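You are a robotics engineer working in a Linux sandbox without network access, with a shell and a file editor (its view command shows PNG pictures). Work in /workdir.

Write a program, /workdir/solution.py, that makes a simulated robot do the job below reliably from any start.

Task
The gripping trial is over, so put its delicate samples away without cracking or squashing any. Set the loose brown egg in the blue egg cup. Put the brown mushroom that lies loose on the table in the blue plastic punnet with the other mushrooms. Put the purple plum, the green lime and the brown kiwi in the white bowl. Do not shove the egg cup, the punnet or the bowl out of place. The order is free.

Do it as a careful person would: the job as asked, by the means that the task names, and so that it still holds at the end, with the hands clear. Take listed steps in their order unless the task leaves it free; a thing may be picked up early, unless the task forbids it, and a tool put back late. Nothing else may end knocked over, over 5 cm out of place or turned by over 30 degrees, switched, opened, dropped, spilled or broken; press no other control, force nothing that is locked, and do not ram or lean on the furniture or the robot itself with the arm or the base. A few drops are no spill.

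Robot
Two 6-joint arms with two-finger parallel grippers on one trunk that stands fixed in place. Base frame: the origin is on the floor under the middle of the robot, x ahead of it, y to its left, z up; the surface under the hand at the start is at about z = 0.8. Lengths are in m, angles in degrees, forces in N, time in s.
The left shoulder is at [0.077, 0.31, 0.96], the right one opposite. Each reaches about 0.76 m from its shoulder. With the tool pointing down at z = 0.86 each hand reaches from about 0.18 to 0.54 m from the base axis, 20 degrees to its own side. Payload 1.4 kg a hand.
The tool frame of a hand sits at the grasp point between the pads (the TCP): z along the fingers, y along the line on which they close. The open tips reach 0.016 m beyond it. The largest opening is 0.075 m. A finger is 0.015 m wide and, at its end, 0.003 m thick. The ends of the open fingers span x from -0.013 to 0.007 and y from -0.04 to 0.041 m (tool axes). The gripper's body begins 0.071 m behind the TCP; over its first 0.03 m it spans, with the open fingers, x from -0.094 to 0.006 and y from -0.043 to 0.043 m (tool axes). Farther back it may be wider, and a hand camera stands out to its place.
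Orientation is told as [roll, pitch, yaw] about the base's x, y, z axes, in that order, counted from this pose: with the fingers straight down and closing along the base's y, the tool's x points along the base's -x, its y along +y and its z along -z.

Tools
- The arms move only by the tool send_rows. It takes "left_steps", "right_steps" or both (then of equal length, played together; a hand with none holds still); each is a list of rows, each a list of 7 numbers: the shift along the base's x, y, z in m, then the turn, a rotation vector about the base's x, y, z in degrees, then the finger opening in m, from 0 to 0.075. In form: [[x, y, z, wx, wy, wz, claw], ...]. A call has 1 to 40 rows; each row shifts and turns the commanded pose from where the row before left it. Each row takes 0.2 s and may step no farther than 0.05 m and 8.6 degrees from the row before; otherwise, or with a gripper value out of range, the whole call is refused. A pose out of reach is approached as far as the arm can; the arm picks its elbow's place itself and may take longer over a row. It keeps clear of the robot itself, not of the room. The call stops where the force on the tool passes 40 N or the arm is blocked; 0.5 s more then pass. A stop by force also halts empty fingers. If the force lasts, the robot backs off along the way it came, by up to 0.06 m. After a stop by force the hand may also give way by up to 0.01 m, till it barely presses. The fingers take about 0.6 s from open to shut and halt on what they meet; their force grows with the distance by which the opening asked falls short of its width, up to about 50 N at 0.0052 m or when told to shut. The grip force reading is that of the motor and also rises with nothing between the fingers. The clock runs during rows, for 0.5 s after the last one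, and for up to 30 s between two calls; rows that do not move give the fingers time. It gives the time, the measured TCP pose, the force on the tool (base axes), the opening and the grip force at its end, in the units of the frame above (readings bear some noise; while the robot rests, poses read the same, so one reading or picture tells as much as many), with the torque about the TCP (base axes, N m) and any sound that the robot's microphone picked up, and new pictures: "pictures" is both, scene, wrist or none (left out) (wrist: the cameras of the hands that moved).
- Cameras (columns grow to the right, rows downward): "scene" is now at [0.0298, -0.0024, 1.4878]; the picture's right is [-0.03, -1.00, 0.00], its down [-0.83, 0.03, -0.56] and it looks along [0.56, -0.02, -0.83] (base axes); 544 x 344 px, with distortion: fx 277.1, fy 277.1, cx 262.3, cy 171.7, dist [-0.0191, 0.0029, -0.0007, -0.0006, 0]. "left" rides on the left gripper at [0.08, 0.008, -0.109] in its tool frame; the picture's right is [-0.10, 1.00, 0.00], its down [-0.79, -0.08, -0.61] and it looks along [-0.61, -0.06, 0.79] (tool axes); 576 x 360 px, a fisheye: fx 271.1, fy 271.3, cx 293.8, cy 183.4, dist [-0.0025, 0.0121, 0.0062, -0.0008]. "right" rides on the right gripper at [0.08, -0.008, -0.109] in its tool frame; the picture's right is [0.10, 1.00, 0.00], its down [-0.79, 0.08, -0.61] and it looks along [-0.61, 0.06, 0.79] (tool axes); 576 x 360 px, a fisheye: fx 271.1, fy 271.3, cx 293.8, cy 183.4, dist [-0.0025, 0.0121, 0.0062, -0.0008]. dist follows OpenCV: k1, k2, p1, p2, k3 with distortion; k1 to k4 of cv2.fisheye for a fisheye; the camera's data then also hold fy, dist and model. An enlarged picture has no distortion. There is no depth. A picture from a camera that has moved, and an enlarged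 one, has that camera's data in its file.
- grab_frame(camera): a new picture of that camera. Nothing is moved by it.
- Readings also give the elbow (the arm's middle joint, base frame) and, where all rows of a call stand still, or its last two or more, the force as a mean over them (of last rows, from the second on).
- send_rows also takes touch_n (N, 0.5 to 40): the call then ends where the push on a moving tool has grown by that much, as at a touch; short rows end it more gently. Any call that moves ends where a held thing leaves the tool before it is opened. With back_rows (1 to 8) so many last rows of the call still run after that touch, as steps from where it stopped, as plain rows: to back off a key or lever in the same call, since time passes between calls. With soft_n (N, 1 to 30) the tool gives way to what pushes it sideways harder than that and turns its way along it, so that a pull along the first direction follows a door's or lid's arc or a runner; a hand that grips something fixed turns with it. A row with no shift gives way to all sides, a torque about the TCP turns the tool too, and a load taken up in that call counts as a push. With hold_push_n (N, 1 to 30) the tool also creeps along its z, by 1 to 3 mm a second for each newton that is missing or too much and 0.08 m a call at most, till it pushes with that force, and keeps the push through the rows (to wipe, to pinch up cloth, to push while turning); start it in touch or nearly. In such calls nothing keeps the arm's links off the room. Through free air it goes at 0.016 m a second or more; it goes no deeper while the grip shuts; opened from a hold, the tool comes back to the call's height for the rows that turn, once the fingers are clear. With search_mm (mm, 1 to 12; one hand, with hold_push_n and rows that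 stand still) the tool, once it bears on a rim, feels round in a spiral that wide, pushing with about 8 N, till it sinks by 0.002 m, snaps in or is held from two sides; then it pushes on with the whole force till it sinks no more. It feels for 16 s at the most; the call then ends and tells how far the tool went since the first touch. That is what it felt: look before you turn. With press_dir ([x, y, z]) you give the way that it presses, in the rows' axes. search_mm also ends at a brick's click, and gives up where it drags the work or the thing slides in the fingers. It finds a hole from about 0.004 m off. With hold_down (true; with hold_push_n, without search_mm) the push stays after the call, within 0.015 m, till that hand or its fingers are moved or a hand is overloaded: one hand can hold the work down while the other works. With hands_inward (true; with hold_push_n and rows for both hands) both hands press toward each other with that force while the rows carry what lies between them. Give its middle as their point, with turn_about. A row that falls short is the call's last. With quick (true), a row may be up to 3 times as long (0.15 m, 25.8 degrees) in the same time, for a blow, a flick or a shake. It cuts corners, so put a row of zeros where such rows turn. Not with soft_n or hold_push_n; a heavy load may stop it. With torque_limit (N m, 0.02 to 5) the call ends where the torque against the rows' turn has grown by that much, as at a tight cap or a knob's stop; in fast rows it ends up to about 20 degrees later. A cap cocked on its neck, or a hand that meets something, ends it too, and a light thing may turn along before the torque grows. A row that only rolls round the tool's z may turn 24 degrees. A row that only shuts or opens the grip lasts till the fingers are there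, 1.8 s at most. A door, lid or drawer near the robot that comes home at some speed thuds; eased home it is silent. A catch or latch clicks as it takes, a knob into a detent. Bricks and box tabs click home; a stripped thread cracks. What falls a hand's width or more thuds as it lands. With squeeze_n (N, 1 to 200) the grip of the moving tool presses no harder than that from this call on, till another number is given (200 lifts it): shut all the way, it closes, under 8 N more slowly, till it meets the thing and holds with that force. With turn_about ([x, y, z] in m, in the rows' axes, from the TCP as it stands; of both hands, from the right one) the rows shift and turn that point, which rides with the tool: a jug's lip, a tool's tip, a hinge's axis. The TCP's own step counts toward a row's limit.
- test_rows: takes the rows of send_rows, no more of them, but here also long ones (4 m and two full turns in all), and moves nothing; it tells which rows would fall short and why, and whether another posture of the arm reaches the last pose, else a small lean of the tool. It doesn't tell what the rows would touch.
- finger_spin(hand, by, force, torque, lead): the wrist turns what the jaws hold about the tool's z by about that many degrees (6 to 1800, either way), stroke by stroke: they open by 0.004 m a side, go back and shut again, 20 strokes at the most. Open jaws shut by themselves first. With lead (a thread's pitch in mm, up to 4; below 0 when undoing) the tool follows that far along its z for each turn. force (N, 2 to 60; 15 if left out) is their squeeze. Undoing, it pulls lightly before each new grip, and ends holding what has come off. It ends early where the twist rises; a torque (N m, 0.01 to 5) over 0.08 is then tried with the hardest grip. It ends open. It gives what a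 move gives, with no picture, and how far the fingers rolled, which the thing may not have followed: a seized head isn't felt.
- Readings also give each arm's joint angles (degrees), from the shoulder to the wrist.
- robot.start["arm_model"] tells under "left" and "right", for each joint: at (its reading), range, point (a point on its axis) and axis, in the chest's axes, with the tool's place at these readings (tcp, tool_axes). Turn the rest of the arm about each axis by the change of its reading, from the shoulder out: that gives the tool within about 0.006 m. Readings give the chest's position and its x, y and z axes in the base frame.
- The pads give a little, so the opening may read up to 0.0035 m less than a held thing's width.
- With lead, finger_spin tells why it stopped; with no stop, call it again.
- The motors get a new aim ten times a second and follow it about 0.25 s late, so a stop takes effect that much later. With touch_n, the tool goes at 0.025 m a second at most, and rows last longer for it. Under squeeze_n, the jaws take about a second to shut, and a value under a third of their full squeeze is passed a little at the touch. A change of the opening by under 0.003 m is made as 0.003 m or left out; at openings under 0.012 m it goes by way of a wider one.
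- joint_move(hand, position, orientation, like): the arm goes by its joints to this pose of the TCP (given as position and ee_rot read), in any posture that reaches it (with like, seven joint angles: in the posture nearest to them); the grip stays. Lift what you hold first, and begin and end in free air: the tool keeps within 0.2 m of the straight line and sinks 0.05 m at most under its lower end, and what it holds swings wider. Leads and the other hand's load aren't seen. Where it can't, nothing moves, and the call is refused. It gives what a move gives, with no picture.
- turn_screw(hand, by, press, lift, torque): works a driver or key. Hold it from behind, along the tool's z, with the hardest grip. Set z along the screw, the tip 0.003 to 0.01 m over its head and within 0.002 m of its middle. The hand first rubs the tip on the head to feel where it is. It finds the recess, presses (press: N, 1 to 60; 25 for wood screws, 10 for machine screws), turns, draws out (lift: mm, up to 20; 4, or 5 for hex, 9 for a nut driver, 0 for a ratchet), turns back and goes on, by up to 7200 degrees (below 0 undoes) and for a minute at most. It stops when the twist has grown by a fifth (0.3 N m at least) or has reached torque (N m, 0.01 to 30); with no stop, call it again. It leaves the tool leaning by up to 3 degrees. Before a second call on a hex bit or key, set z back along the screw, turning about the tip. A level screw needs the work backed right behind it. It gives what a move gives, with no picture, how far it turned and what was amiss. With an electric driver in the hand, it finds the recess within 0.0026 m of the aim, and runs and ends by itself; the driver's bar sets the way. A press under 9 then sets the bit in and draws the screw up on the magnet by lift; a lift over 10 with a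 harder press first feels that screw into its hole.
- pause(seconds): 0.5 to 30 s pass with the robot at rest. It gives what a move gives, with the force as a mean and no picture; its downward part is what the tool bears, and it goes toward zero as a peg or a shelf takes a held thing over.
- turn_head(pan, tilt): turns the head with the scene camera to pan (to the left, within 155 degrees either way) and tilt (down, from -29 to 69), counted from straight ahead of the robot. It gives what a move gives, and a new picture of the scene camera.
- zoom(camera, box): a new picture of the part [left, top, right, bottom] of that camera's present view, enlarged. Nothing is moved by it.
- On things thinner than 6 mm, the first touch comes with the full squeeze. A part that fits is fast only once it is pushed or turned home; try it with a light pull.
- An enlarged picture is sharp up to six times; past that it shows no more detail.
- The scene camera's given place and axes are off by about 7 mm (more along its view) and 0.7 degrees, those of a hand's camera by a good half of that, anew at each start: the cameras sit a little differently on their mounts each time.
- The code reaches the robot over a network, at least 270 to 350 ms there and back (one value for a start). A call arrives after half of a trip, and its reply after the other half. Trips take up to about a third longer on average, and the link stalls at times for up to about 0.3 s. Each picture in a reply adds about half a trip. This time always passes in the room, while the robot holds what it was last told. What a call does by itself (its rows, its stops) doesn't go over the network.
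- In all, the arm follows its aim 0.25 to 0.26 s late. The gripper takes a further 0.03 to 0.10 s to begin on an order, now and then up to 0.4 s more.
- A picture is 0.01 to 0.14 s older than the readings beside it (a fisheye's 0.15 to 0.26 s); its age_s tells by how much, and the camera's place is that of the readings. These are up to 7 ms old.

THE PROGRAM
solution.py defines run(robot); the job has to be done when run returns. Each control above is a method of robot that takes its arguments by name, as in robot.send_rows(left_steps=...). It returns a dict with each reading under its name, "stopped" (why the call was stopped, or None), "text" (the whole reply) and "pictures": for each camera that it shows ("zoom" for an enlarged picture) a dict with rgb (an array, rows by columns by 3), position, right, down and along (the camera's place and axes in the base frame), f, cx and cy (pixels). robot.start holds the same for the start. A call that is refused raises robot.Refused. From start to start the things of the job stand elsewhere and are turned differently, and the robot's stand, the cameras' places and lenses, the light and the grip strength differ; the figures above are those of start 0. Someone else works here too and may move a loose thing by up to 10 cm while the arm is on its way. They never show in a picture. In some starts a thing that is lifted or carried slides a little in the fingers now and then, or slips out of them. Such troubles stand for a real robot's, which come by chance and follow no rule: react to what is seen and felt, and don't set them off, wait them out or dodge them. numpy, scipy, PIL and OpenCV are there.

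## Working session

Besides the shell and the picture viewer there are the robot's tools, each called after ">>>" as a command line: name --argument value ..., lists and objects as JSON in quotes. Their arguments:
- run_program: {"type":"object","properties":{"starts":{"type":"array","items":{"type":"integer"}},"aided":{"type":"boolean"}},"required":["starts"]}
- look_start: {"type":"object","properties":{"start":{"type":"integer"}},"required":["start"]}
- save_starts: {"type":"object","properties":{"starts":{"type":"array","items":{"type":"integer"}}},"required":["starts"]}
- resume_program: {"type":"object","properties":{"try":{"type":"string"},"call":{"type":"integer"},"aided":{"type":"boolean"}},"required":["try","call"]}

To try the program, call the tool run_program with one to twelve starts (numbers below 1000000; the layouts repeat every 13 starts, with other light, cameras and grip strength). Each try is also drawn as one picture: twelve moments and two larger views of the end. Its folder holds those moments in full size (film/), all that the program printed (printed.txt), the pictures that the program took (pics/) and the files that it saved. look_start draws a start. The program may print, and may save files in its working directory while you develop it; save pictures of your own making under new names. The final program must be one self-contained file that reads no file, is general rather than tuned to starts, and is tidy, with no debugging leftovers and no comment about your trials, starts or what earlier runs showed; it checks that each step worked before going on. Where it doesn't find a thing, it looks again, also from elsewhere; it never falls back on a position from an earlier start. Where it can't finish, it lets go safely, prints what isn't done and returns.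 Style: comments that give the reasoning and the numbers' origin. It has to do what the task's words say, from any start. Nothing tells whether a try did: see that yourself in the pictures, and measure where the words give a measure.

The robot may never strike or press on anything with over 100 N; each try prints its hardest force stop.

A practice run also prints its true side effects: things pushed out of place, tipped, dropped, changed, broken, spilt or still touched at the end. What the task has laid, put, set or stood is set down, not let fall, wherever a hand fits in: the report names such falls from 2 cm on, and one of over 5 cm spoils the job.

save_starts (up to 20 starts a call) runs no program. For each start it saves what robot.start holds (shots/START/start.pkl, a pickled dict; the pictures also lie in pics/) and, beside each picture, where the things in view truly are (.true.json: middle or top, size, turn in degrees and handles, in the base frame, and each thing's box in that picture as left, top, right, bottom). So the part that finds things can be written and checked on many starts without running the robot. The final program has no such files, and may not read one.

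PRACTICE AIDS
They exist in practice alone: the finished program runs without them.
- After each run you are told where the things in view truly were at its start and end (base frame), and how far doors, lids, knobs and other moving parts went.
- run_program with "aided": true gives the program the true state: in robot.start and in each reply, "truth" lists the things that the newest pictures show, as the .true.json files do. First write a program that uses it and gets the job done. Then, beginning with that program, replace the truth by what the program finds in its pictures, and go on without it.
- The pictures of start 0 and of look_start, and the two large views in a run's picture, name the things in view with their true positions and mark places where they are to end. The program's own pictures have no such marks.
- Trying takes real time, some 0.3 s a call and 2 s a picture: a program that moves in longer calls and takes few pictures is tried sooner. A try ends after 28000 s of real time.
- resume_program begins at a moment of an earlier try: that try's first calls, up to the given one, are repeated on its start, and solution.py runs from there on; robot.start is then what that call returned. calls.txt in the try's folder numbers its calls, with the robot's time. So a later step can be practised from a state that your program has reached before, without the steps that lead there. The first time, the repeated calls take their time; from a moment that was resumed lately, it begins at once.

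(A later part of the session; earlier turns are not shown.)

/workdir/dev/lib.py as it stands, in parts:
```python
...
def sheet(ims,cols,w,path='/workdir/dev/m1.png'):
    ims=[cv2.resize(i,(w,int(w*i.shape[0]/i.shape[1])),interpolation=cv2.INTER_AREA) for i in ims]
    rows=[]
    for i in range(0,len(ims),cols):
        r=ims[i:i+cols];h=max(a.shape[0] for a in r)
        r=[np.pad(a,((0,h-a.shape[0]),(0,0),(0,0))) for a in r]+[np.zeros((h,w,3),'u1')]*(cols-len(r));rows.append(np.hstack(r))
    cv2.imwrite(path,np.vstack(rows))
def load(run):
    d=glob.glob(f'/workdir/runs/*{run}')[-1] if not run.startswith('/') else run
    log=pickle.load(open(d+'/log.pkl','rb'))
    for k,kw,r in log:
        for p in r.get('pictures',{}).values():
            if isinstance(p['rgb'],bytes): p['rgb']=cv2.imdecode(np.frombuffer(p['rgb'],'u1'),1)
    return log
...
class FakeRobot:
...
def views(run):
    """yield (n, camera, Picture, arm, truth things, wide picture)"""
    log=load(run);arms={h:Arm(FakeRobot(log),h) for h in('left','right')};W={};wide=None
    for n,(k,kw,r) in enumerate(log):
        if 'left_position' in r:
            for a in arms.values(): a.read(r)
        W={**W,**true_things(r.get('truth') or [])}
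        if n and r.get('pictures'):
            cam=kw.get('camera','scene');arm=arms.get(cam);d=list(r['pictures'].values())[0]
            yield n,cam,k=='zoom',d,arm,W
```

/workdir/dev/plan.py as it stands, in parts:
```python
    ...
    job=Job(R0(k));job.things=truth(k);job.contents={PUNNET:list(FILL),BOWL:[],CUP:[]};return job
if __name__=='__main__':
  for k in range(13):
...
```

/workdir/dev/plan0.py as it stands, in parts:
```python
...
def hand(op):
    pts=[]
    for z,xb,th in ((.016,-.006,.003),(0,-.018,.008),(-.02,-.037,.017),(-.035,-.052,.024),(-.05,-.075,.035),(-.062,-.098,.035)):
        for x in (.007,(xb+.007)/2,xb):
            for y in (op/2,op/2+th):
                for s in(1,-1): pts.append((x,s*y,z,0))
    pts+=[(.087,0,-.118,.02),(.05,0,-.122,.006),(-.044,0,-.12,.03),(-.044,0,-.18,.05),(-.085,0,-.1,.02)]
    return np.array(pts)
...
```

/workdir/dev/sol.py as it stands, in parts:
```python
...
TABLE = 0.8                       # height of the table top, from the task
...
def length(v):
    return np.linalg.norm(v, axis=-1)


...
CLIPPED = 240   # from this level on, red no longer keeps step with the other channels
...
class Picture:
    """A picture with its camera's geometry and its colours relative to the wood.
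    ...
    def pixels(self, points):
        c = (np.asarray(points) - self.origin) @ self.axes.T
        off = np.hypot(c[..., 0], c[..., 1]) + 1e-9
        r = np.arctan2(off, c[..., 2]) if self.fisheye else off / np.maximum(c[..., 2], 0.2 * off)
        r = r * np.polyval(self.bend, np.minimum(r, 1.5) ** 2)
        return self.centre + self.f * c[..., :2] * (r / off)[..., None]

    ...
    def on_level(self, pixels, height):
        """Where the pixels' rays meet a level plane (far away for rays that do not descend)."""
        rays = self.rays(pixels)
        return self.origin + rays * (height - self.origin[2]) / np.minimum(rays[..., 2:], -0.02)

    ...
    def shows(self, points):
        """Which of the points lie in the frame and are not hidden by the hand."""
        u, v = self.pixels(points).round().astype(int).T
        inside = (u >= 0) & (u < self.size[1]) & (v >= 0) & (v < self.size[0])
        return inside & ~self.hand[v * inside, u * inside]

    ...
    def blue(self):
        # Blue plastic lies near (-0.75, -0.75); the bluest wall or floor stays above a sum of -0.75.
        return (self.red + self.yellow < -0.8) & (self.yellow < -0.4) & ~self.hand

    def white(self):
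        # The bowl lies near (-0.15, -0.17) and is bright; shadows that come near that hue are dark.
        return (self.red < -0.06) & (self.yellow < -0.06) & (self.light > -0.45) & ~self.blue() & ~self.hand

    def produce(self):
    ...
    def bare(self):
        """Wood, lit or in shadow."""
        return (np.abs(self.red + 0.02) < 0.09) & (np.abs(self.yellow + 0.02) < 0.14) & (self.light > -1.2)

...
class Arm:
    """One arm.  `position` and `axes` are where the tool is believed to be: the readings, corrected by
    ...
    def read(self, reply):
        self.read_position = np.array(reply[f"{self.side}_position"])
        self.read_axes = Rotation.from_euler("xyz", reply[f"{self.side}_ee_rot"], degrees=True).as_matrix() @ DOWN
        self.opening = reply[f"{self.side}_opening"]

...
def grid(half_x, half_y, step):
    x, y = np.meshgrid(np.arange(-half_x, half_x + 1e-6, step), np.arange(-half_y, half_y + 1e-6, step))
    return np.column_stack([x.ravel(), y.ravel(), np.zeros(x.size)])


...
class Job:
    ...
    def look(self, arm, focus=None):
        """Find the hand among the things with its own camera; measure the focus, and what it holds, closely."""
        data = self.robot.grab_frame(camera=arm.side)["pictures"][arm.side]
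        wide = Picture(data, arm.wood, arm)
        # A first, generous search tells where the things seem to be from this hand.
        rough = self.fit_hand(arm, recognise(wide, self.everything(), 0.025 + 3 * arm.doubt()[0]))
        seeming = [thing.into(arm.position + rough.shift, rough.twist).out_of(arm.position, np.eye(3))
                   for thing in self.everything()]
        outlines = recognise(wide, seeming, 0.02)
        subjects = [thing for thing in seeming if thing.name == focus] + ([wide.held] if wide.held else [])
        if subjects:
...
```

View /workdir/dev/m1.png

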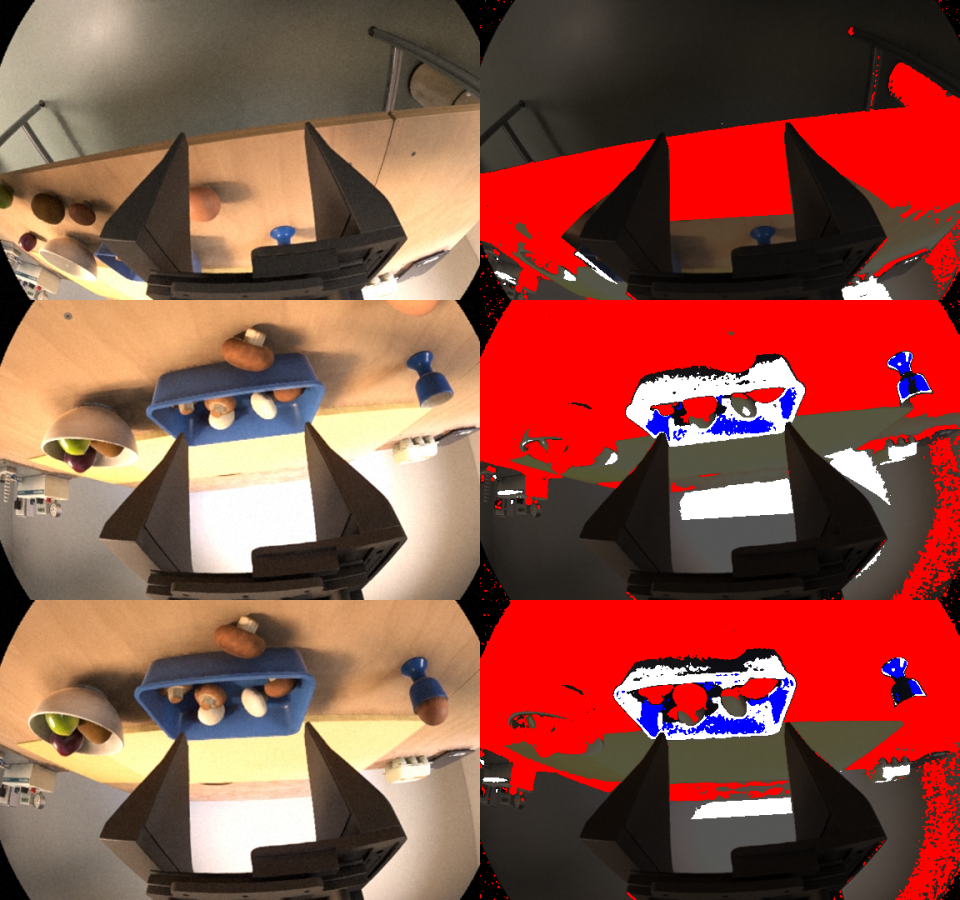

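```bash
cd /workdir/dev; cat > wd2.py <<'E'
from lib import *
import multiprocessing as mp
np.set_printoptions(precision=2)
TOP=grid(.25,.6,.01)+[.55,0,TABLE]
def col(p): return np.dstack([p.light,p.red,p.yellow])+p.wood
def at(p,spots):
    u,v=p.pixels(spots[p.shows(spots)]).round().astype(int).T
    return col(p)[v,u],p.rgb[v,u,0]>=CLIPPED
def mode(s):
    h,e0,e1=np.histogram2d(s[:,1],s[:,2],60,[[-.1,.5],[-.02,.58]]);i,j=np.unravel_index(ndimage.gaussian_filter(h,2).argmax(),h.shape)
    near=s[(abs(s[:,1:]-[e0[i]+.005,e1[j]+.005])<.05).all(1)];return np.median(near[near[:,0]>=np.percentile(near[:,0],30)],0),len(near)/len(s)
def one(d):
    try: log=load(d)
    except Exception: return ''
    cv2.setNumThreads(1)
    head=Picture(log[0][2]['pictures']['scene']);s,c=at(head,TOP);w,sh=mode(s[~c]);out=f"{d.split('/')[-1].replace('start','')} head {head.wood[1:]} d{abs(w-head.wood)[1:].max():.2f} sh{sh:.2f} c{c.mean():.2f}"
    ok=head.shows(TOP);u,v=head.pixels(TOP[ok]).round().astype(int).T;bare=TOP[ok][ndimage.binary_erosion(head.bare(),iterations=3)[v,u]]
    arms={h:Arm(FakeRobot(log),h) for h in('left','right')};R={h:[] for h in arms}
    for n,(k,kw,r) in enumerate(log):
        if 'left_position' in r:
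            for a in arms.values(): a.read(r)
        for h in arms:
            if n==0 or (k=='grab_frame' and kw['camera']==h and n%2==0):
                p=Picture(r['pictures'][h],arms[h].wood,arms[h]);s,c=at(p,bare[length(bare-p.origin)<.4])
                if (~c).sum()>20: w,sh=mode(s[~c]);R[h].append([*w[1:],sh,c.mean(),len(s)])
    for h,v in R.items():
        v=np.array(v);good=v[1:][v[1:,3]<.2]
        if len(good):
            m=np.median(good[:,:2],0);out+=f" | {h[0]} {m} old{abs(arms[h].wood[1:]-m).max():.2f} new{abs(v[0,:2]-m).max():.2f} sh{v[0,2]:.2f} c{v[0,3]:.2f} n{v[0,4]:.0f} worst{abs(good[:,:2]-m).max():.2f} all{abs(v[:,:2]-m).max():.2f} cmax{v[:,3].max():.1f}"
    return out
if __name__=='__main__':
    ds=[d for d in sorted(glob.glob('/workdir/runs/*')) if d.split('/')[-1][:3]>='012']
    with mp.Pool(4) as P: res=[x for x in P.map(one,ds) if x]
    open('wd2.txt','w').write('\n'.join(res))
E
nproc; time python wd2.py; python - <<'E'
import re,numpy as np
t=open('/workdir/dev/wd2.txt').read()
for k in ('d','old','new','worst','all','cmax'): v=np.array(re.findall(r' '+k+r'([\d.]+)',t),float);print(k,len(v),np.percentile(v,[50,90,97,100]))
for k in ('sh','c','n'): v=np.array(re.findall(r' '+k+r'([\d.]+)',t),float);print(k,len(v),np.percentile(v,[0,3,10,50,90,97,100]))
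v=np.array([x.split() for x in re.findall(r'\[(.*?)\]',t)],float);print(np.percentile(v,[0,5,50,95,100],axis=0).T)
for l in t.split('\n'):
    if max(map(float,re.findall(r' (?:d|old|new|worst)([\d.]+)',l)))>=.04: print(l)
E
```

```text
2
d 59 [0.   0.23 0.25 0.25]
old 116 [0.01  0.03  0.051 0.23 ]
new 116 [0.02   0.03   0.0455 0.24  ]
worst 116 [0.04   0.1    0.1655 0.28  ]
all 116 [0.05  0.14  0.222 0.32 ]
cmax 116 [0.2   0.5   0.655 0.9  ]
sh 175 [0.2  0.25 0.28 0.71 0.93 0.98 1.  ]
c 175 [0.     0.     0.     0.     0.106  0.1678 0.24  ]
n 116 [ 21.   144.45 212.   352.   793.5  852.   915.  ]
[[0.08 0.13 0.18 0.25 0.32]
 [0.12 0.19 0.27 0.34 0.39]]
012_12 head [0.21 0.27] d0.00 sh0.49 c0.02 | r [0.19 0.28] old0.01 new0.01 sh0.87 c0.00 n793 worst0.06 all0.06 cmax0.2
012_14 head [0.11 0.21] d0.00 sh0.30 c0.01 | l [0.14 0.24] old0.01 new0.01 sh0.75 c0.00 n385 worst0.01 all0.01 cmax0.0 | r [0.13 0.21] old0.01 new0.01 sh0.63 c0.00 n291 worst0.10 all0.10 cmax0.1
012_16 head [0.21 0.25] d0.25 sh0.27 c0.07 | l [0.21 0.26] old0.01 new0.01 sh0.57 c0.03 n299 worst0.07 all0.07 cmax0.2 | r [0.18 0.24] old0.01 new0.02 sh0.89 c0.00 n272 worst0.01 all0.14 cmax0.7
013_17 head [0.19 0.3 ] d0.00 sh0.34 c0.12 | l [0.15 0.3 ] old0.02 new0.02 sh0.75 c0.00 n660 worst0.06 all0.06 cmax0.0 | r [0.19 0.32] old0.01 new0.01 sh0.91 c0.00 n782 worst0.20 all0.20 cmax0.4
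013_18 head [0.13 0.2 ] d0.00 sh0.32 c0.00 | l [0.17 0.24] old0.02 new0.02 sh0.84 c0.00 n520 worst0.09 all0.09 cmax0.0 | r [0.13 0.2 ] old0.00 new0.00 sh0.94 c0.00 n596 worst0.04 all0.04 cmax0.4
013_19 head [0.16 0.3 ] d0.00 sh0.38 c0.00 | l [0.14 0.27] old0.01 new0.01 sh0.90 c0.00 n233 worst0.13 all0.13 cmax0.2 | r [0.16 0.32] old0.01 new0.02 sh0.76 c0.00 n591 worst0.10 all0.10 cmax0.1
013_20 head [0.17 0.27] d0.23 sh0.27 c0.13 | l [0.16 0.27] old0.01 new0.01 sh0.89 c0.00 n297 worst0.05 all0.05 cmax0.0 | r [0.19 0.3 ] old0.04 new0.04 sh0.87 c0.00 n322 worst0.00 all0.04 cmax0.6
013_21 head [0.19 0.3 ] d0.00 sh0.35 c0.01 | l [0.18 0.3 ] old0.04 new0.04 sh0.98 c0.00 n193 worst0.09 all0.32 cmax0.3 | r [0.18 0.28] old0.01 new0.02 sh0.93 c0.00 n559 worst0.10 all0.10 cmax0.3
013_22 head [0.18 0.27] d0.00 sh0.33 c0.00 | l [0.18 0.27] old0.01 new0.01 sh0.94 c0.00 n257 worst0.09 all0.18 cmax0.6 | r [0.14 0.28] old0.02 new0.03 sh0.83 c0.00 n694 worst0.09 all0.09 cmax0.0
013_23 head [0.28 0.34] d0.03 sh0.20 c0.00 | l [0.32 0.37] old0.23 new0.02 sh0.53 c0.16 n323 worst0.03 all0.03 cmax0.2 | r [0.25 0.34] old0.02 new0.03 sh0.90 c0.00 n294 worst0.02 all0.03 cmax0.1
013_24 head [0.23 0.33] d0.01 sh0.32 c0.02 | l [0.2  0.28] old0.00 new0.01 sh0.74 c0.00 n852 worst0.05 all0.05 cmax0.2 | r [0.19 0.31] old0.00 new0.01 sh0.82 c0.00 n787 worst0.05 all0.08 cmax0.6
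013_29 head [0.16 0.23] d0.22 sh0.28 c0.13 | l [0.13 0.22] old0.02 new0.03 sh0.72 c0.00 n303 worst0.02 all0.03 cmax0.0 | r [0.15 0.22] old0.00 new0.02 sh0.93 c0.00 n337 worst0.04 all0.04 cmax0.7
014_17 head [0.19 0.3 ] d0.00 sh0.34 c0.12 | l [0.14 0.31] old0.03 new0.03 sh0.75 c0.00 n660 worst0.09 all0.09 cmax0.0 | r [0.19 0.32] old0.01 new0.01 sh0.91 c0.00 n782 worst0.04 all0.04 cmax0.4
014_22 head [0.18 0.27] d0.00 sh0.33 c0.00 | l [0.18 0.25] old0.01 new0.02 sh0.94 c0.00 n257 worst0.03 all0.05 cmax0.4 | r [0.14 0.27] old0.02 new0.03 sh0.83 c0.00 n694 worst0.10 all0.10 cmax0.0
014_24 head [0.23 0.33] d0.01 sh0.32 c0.02 | l [0.19 0.27] old0.02 new0.02 sh0.74 c0.00 n852 worst0.06 all0.06 cmax0.2 | r [0.19 0.32] old0.00 new0.00 sh0.82 c0.00 n787 worst0.05 all0.15 cmax0.4
014_40 head [0.23 0.28] d0.00 sh0.33 c0.01 | l [0.2 0.3] old0.02 new0.02 sh0.74 c0.00 n362 worst0.03 all0.03 cmax0.0 | r [0.21 0.29] old0.01 new0.03 sh0.90 c0.00 n295 worst0.09 all0.09 cmax0.1
014_41 head [0.16 0.27] d0.00 sh0.40 c0.00 | l [0.18 0.25] old0.02 new0.02 sh0.69 c0.00 n189 worst0.02 all0.02 cmax0.1 | r [0.19 0.29] old0.01 new0.02 sh0.92 c0.00 n634 worst0.08 all0.08 cmax0.6
014_42 head [0.27 0.32] d0.02 sh0.24 c0.11 | l [0.27 0.33] old0.01 new0.03 sh0.45 c0.00 n370 worst0.04 all0.04 cmax0.1 | r [0.23 0.26] old0.01 new0.01 sh0.82 c0.00 n391 worst0.04 all0.04 cmax0.4
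014_43 head [0.22 0.28] d0.00 sh0.38 c0.22 | l [0.18 0.24] old0.01 new0.02 sh0.75 c0.00 n577 worst0.03 all0.03 cmax0.1 | r [0.2  0.25] old0.01 new0.01 sh0.69 c0.00 n815 worst0.08 all0.08 cmax0.5
014_44 head [0.16 0.27] d0.01 sh0.22 c0.00 | l [0.17 0.32] old0.06 new0.05 sh0.47 c0.00 n512 worst0.05 all0.05 cmax0.0 | r [0.18 0.26] old0.01 new0.01 sh0.74 c0.00 n486 worst0.01 all0.01 cmax0.5
014_45 head [0.13 0.19] d0.00 sh0.46 c0.14 | l [0.12 0.2 ] old0.02 new0.02 sh0.84 c0.04 n280 worst0.03 all0.03 cmax0.2 | r [0.14 0.2 ] old0.00 new0.01 sh0.84 c0.00 n528 worst0.05 all0.05 cmax0.1
014_46 head [0.22 0.29] d0.00 sh0.26 c0.07 | l [0.21 0.3 ] old0.04 new0.03 sh0.76 c0.00 n247 worst0.06 all0.06 cmax0.0 | r [0.2 0.3] old0.03 new0.02 sh0.75 c0.00 n290 worst0.02 all0.02 cmax0.1
014_47 head [0.21 0.29] d0.02 sh0.26 c0.00 | l [0.16 0.23] old0.03 new0.03 sh0.52 c0.00 n209 worst0.06 all0.06 cmax0.0 | r [0.19 0.27] old0.03 new0.02 sh0.88 c0.00 n554 worst0.09 all0.10 cmax0.5
016_59 head [0.26 0.33] d0.23 sh0.28 c0.11 | l [0.21 0.28] old0.01 new0.02 sh0.74 c0.00 n302 worst0.03 all0.03 cmax0.2 | r [0.19 0.3 ] old0.02 new0.04 sh0.90 c0.00 n294 worst0.14 all0.14 cmax0.5
017_60 head [0.23 0.23] d0.01 sh0.36 c0.01 | l [0.17 0.19] old0.02 new0.01 sh0.72 c0.00 n195 worst0.04 all0.04 cmax0.2 | r [0.17 0.22] old0.01 new0.01 sh0.98 c0.00 n561 worst0.08 all0.08 cmax0.2
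017_61 head [0.21 0.26] d0.01 sh0.41 c0.24 | l [0.17 0.25] old0.03 new0.04 sh0.88 c0.00 n215 worst0.12 all0.12 cmax0.0 | r [0.25 0.34] old0.02 new0.01 sh0.58 c0.00 n723 worst0.01 all0.01 cmax0.0
017_62 head [0.16 0.19] d0.23 sh0.25 c0.03 | l [0.15 0.21] old0.03 new0.01 sh0.59 c0.00 n338 worst0.02 all0.02 cmax0.0 | r [0.11 0.19] old0.01 new0.02 sh0.98 c0.00 n300 worst0.09 all0.09 cmax0.2
017_63 head [0.2  0.28] d0.13 sh0.40 c0.05 | l [0.08 0.12] old0.12 new0.24 sh0.42 c0.00 n24 worst0.00 all0.24 cmax0.0 | r [0.2  0.29] old0.03 new0.00 sh0.52 c0.00 n21 worst0.00 all0.00 cmax0.0
017_64 head [0.15 0.25] d0.00 sh0.48 c0.03 | l [0.14 0.25] old0.04 new0.03 sh1.00 c0.00 n409 worst0.04 all0.04 cmax0.1 | r [0.16 0.27] old0.01 new0.01 sh0.87 c0.00 n853 worst0.06 all0.19 cmax0.4
017_65 head [0.18 0.28] d0.00 sh0.48 c0.03 | l [0.2  0.28] old0.03 new0.03 sh0.91 c0.00 n481 worst0.02 all0.03 cmax0.2 | r [0.18 0.3 ] old0.01 new0.00 sh0.84 c0.00 n723 worst0.14 all0.14 cmax0.2
017_66 head [0.25 0.35] d0.01 sh0.29 c0.06 | l [0.17 0.26] old0.03 new0.03 sh0.74 c0.00 n315 worst0.02 all0.03 cmax0.0 | r [0.22 0.33] old0.01 new0.04 sh0.73 c0.00 n270 worst0.02 all0.04 cmax0.0
017_68 head [0.2  0.23] d0.25 sh0.26 c0.06 | l [0.17 0.21] old0.01 new0.02 sh0.68 c0.00 n279 worst0.09 all0.09 cmax0.0 | r [0.19 0.25] old0.01 new0.02 sh0.96 c0.00 n301 worst0.04 all0.04 cmax0.4
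017_71 head [0.22 0.31] d0.01 sh0.36 c0.20 | l [0.18 0.26] old0.02 new0.02 sh0.70 c0.00 n238 worst0.05 all0.05 cmax0.0 | r [0.24 0.34] old0.02 new0.01 sh0.75 c0.01 n489 worst0.16 all0.16 cmax0.1
018_0 head [0.19 0.27] d0.01 sh0.46 c0.00 | l [0.23 0.3 ] old0.03 new0.03 sh0.91 c0.00 n568 worst0.01 all0.03 cmax0.1 | r [0.2  0.29] old0.00 new0.00 sh0.77 c0.00 n832 worst0.17 all0.17 cmax0.3
018_2 head [0.21 0.31] d0.00 sh0.45 c0.04 | l [0.17 0.26] old0.02 new0.02 sh0.81 c0.00 n226 worst0.04 all0.04 cmax0.0 | r [0.22 0.29] old0.02 new0.02 sh0.98 c0.00 n582 worst0.09 all0.09 cmax0.0
018_6 head [0.21 0.25] d0.01 sh0.38 c0.10 | l [0.18 0.22] old0.03 new0.03 sh0.76 c0.00 n275 worst0.06 all0.28 cmax0.5 | r [0.14 0.22] old0.01 new0.01 sh0.93 c0.00 n495 worst0.07 all0.07 cmax0.0
018_7 head [0.13 0.23] d0.00 sh0.28 c0.01 | l [0.15 0.25] old0.01 new0.02 sh0.88 c0.00 n334 worst0.04 all0.04 cmax0.1 | r [0.1  0.21] old0.02 new0.04 sh0.81 c0.00 n313 worst0.02 all0.04 cmax0.1
018_8 head [0.24 0.29] d0.00 sh0.40 c0.13 | l [0.22 0.28] old0.01 new0.01 sh0.78 c0.00 n181 worst0.28 all0.28 cmax0.0 | r [0.25 0.33] old0.01 new0.00 sh0.74 c0.00 n560 worst0.04 all0.04 cmax0.2
019_23 head [0.28 0.34] d0.03 sh0.20 c0.00 | l [0.32 0.39] old0.23 new0.01 sh0.53 c0.16 n323 worst0.01 all0.05 cmax0.5 | r [0.24 0.34] old0.01 new0.03 sh0.90 c0.00 n294 worst0.14 all0.14 cmax0.1
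019_27 head [0.15 0.22] d0.00 sh0.29 c0.00 | l [0.17 0.18] old0.04 new0.05 sh0.68 c0.00 n341 worst0.02 all0.05 cmax0.0 | r [0.18 0.22] old0.01 new0.01 sh0.71 c0.00 n212 worst0.02 all0.07 cmax0.3
019_62 head [0.16 0.19] d0.23 sh0.25 c0.03 | l [0.15 0.2 ] old0.03 new0.01 sh0.59 c0.00 n338 worst0.02 all0.02 cmax0.0 | r [0.11 0.19] old0.01 new0.02 sh0.98 c0.00 n300 worst0.10 all0.10 cmax0.2
019_63 head [0.2  0.28] d0.13 sh0.40 c0.05 | l [0.18 0.26] old0.02 new0.00 sh0.68 c0.00 n22 worst0.00 all0.00 cmax0.0
019_68 head [0.2  0.23] d0.25 sh0.26 c0.06 | l [0.18 0.23] old0.01 new0.01 sh0.68 c0.00 n279 worst0.04 all0.04 cmax0.0 | r [0.21 0.27] old0.02 new0.03 sh0.96 c0.00 n301 worst0.02 all0.03 cmax0.2
019_72 head [0.18 0.27] d0.25 sh0.26 c0.05 | l [0.22 0.28] old0.02 new0.02 sh0.74 c0.00 n342 worst0.10 all0.10 cmax0.3 | r [0.21 0.31] old0.02 new0.02 sh0.92 c0.00 n243 worst0.02 all0.02 cmax0.1
019_73 head [0.23 0.31] d0.00 sh0.42 c0.18 | l [0.23 0.3 ] old0.03 new0.03 sh0.78 c0.00 n240 worst0.04 all0.04 cmax0.0 | r [0.26 0.36] old0.00 new0.00 sh0.75 c0.00 n606 worst0.18 all0.18 cmax0.7
019_74 head [0.21 0.27] d0.02 sh0.27 c0.00 | l [0.2  0.24] old0.02 new0.02 sh0.90 c0.00 n304 worst0.06 all0.06 cmax0.0 | r [0.22 0.31] old0.03 new0.07 sh0.51 c0.00 n663 worst0.07 all0.07 cmax0.0
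019_75 head [0.19 0.24] d0.25 sh0.25 c0.07 | l [0.23 0.3 ] old0.04 new0.01 sh0.54 c0.00 n327 worst0.05 all0.05 cmax0.1 | r [0.25 0.31] old0.01 new0.03 sh0.94 c0.00 n271 worst0.07 all0.07 cmax0.2
019_76 head [0.19 0.27] d0.00 sh0.34 c0.00 | l [0.2  0.31] old0.02 new0.02 sh0.79 c0.00 n872 worst0.02 all0.02 cmax0.3 | r [0.21 0.31] old0.01 new0.01 sh0.84 c0.00 n820 worst0.04 all0.04 cmax0.1
real	0m28.085s
user	0m50.481s
sys	0m3.805s
```

```bash
cd /workdir/dev; cat > wd3.py <<'E'
from lib import *
np.set_printoptions(precision=2)
def col(p): return np.dstack([p.light,p.red,p.yellow])+p.wood
def est(p,lo,hi):
    v,u=np.mgrid[0:p.size[0]:4,0:p.size[1]:4];spot=p.on_level(np.stack([u,v],-1),TABLE)
    ok=(spot[...,0]>lo)&(spot[...,0]<hi)&(abs(spot[...,1])<.6)&~p.hand[v,u];s=col(p)[v,u][ok&(p.rgb[v,u,0]<CLIPPED)]
    w=np.median(s[s[:,0]>=np.percentile(s[:,0],30)],0)
    for win in(.12,.08,.05):
        near=s[(abs(s[:,1:]-w[1:])<win).all(1)];w=np.median(near[near[:,0]>=np.percentile(near[:,0],30)],0)
    return w,len(near)/len(s),len(near)/u.size
import os
if not os.path.exists('wd3.pkl'):
    S={}
    for k in range(40): S[k]=[pickle.load(open(f'/workdir/shots/{k}/start.pkl','rb')),None]
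    for d in sorted(glob.glob('/workdir/runs/01[2-9]*')):
        try: log=load(d)
        except Exception: continue
        S[int(d.split('start')[-1])]=[log[0][2],next(r for k,kw,r in log if k=='turn_head')]
    pickle.dump(S,open('wd3.pkl','wb'))
S=pickle.load(open('wd3.pkl','rb'));P=[]
class R: pass
for k,(s,o) in S.items():
    r=R();r.start=s
    for h in('left','right'): a=Arm(r,h);P.append((f'{k}{h[0]}',Picture(s['pictures'][h],arm=a)))
    if o: P.append((f'{k}h',Picture(o['pictures']['scene'])))
for lo,hi in((.45,.65),(.47,.62),(.42,.62),(.48,.68)):
    E=[(n,*est(p,lo,hi),p.wood) for n,p in P]
    print(lo,hi,len(E),'share',np.percentile([e[2] for e in E],[0,3,50]),'area',np.percentile([e[3] for e in E],[0,3,50]).round(3).tolist(),[f'{n}:{(w-o)[1:]}' for n,w,sh,ar,o in E if abs(w-o)[1:].max()>.025])
# the wood's extent along x
for k in range(13):
    o=next((S[j][1] for j in S if j%13==k and S[j][1]),None);p=Picture(o['pictures']['scene']);xs=np.arange(.2,.95,.01)
    g=np.array([[[x,y,TABLE] for y in np.arange(-.5,.5,.02)] for x in xs]);u,v=np.clip(p.pixels(g),0,[543,343]).astype(int).transpose(2,0,1);b=p.bare()[v,u].mean(1);print(k,xs[b>.3][[0,-1]],end=' ')
E
python wd3.py
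```

```text
0.45 0.65 183 share [0.15 0.38 0.73] area [0.005, 0.018, 0.099] ['5l:[-0.02 -0.04]', '23l:[0.22 0.17]', '30l:[-0.03 -0.03]', '31l:[-0.03 -0.03]', '43l:[-0.02 -0.03]', '44l:[-0.02 -0.04]', '61l:[-0.14 -0.16]', '63h:[-0.14 -0.09]', '69l:[-0.03 -0.04]']
0.47 0.62 183 share [0.14 0.36 0.73] area [0.004, 0.011, 0.074] ['2l:[0.02 0.03]', '5l:[-0.02 -0.04]', '9l:[-0.13 -0.15]', '15l:[0.01 0.03]', '22l:[-0.13 -0.16]', '23l:[0.21 0.16]', '30l:[-0.03 -0.03]', '31l:[-0.02 -0.03]', '35l:[-0.13 -0.15]', '41l:[0.02 0.04]', '43l:[-0.03 -0.03]', '44l:[-0.03 -0.04]', '61l:[-0.14 -0.16]', '63h:[-0.13 -0.09]', '69l:[-0.03 -0.04]']
0.42 0.62 183 share [0.33 0.45 0.71] area [0.015, 0.034, 0.131] ['23l:[0.22 0.17]', '30l:[-0.03 -0.03]', '31l:[-0.02 -0.03]', '44l:[-0.02 -0.03]', '63h:[-0.13 -0.08]']
0.48 0.68 183 share [0.16 0.27 0.68] area [0.005, 0.009, 0.069] ['2l:[0.02 0.04]', '5l:[-0.02 -0.03]', '9l:[-0.14 -0.15]', '15l:[0.02 0.03]', '22l:[-0.14 -0.15]', '23l:[0.21 0.16]', '28l:[0.02 0.03]', '30l:[-0.03 -0.03]', '35l:[-0.13 -0.15]', '41l:[0.03 0.05]', '43l:[-0.03 -0.03]', '44l:[-0.02 -0.03]', '47h:[-0.02 -0.05]', '61l:[-0.14 -0.16]', '63h:[-0.14 -0.09]', '67l:[0.01 0.03]', '69l:[-0.03 -0.03]', '74l:[-0.13 -0.15]', '74r:[-0.03 -0.03]']
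0 [0.34 0.94] 1 [0.44 0.8 ] 2 [0.39 0.78] 3 [0.45 0.75] 4 [0.35 0.94] 5 [0.39 0.94] 6 [0.39 0.69] 7 [0.44 0.78] 8 [0.4  0.71] 9 [0.35 0.94] 10 [0.43 0.91] 11 [0.34 0.92] 12 [0.35 0.76] 
```

```bash
cd /workdir/dev; python - <<'E'
from lib import *
S=pickle.load(open('wd3.pkl','rb'));ims=[]
for k in (63,23):
    d=S[k][1]['pictures']['scene'];p=Picture(d);im=d['rgb'][...,::-1].copy();m=im//3
    m[p.bare()]=(0,120,0);m[p.produce()]=(0,0,255);m[p.blue()]=(255,0,0);m[p.white()]=(255,255,255);ims+=[im,m];print(p.wood.round(2).tolist())
ims+=[S[k][0]['pictures']['left']['rgb'][...,::-1].copy() for k in (61,44)]
sheet(ims,2,480)
E
```

```text
[4.5, 0.2, 0.28]
[4.650000095367432, 0.2800000011920929, 0.36000001430511475]
```

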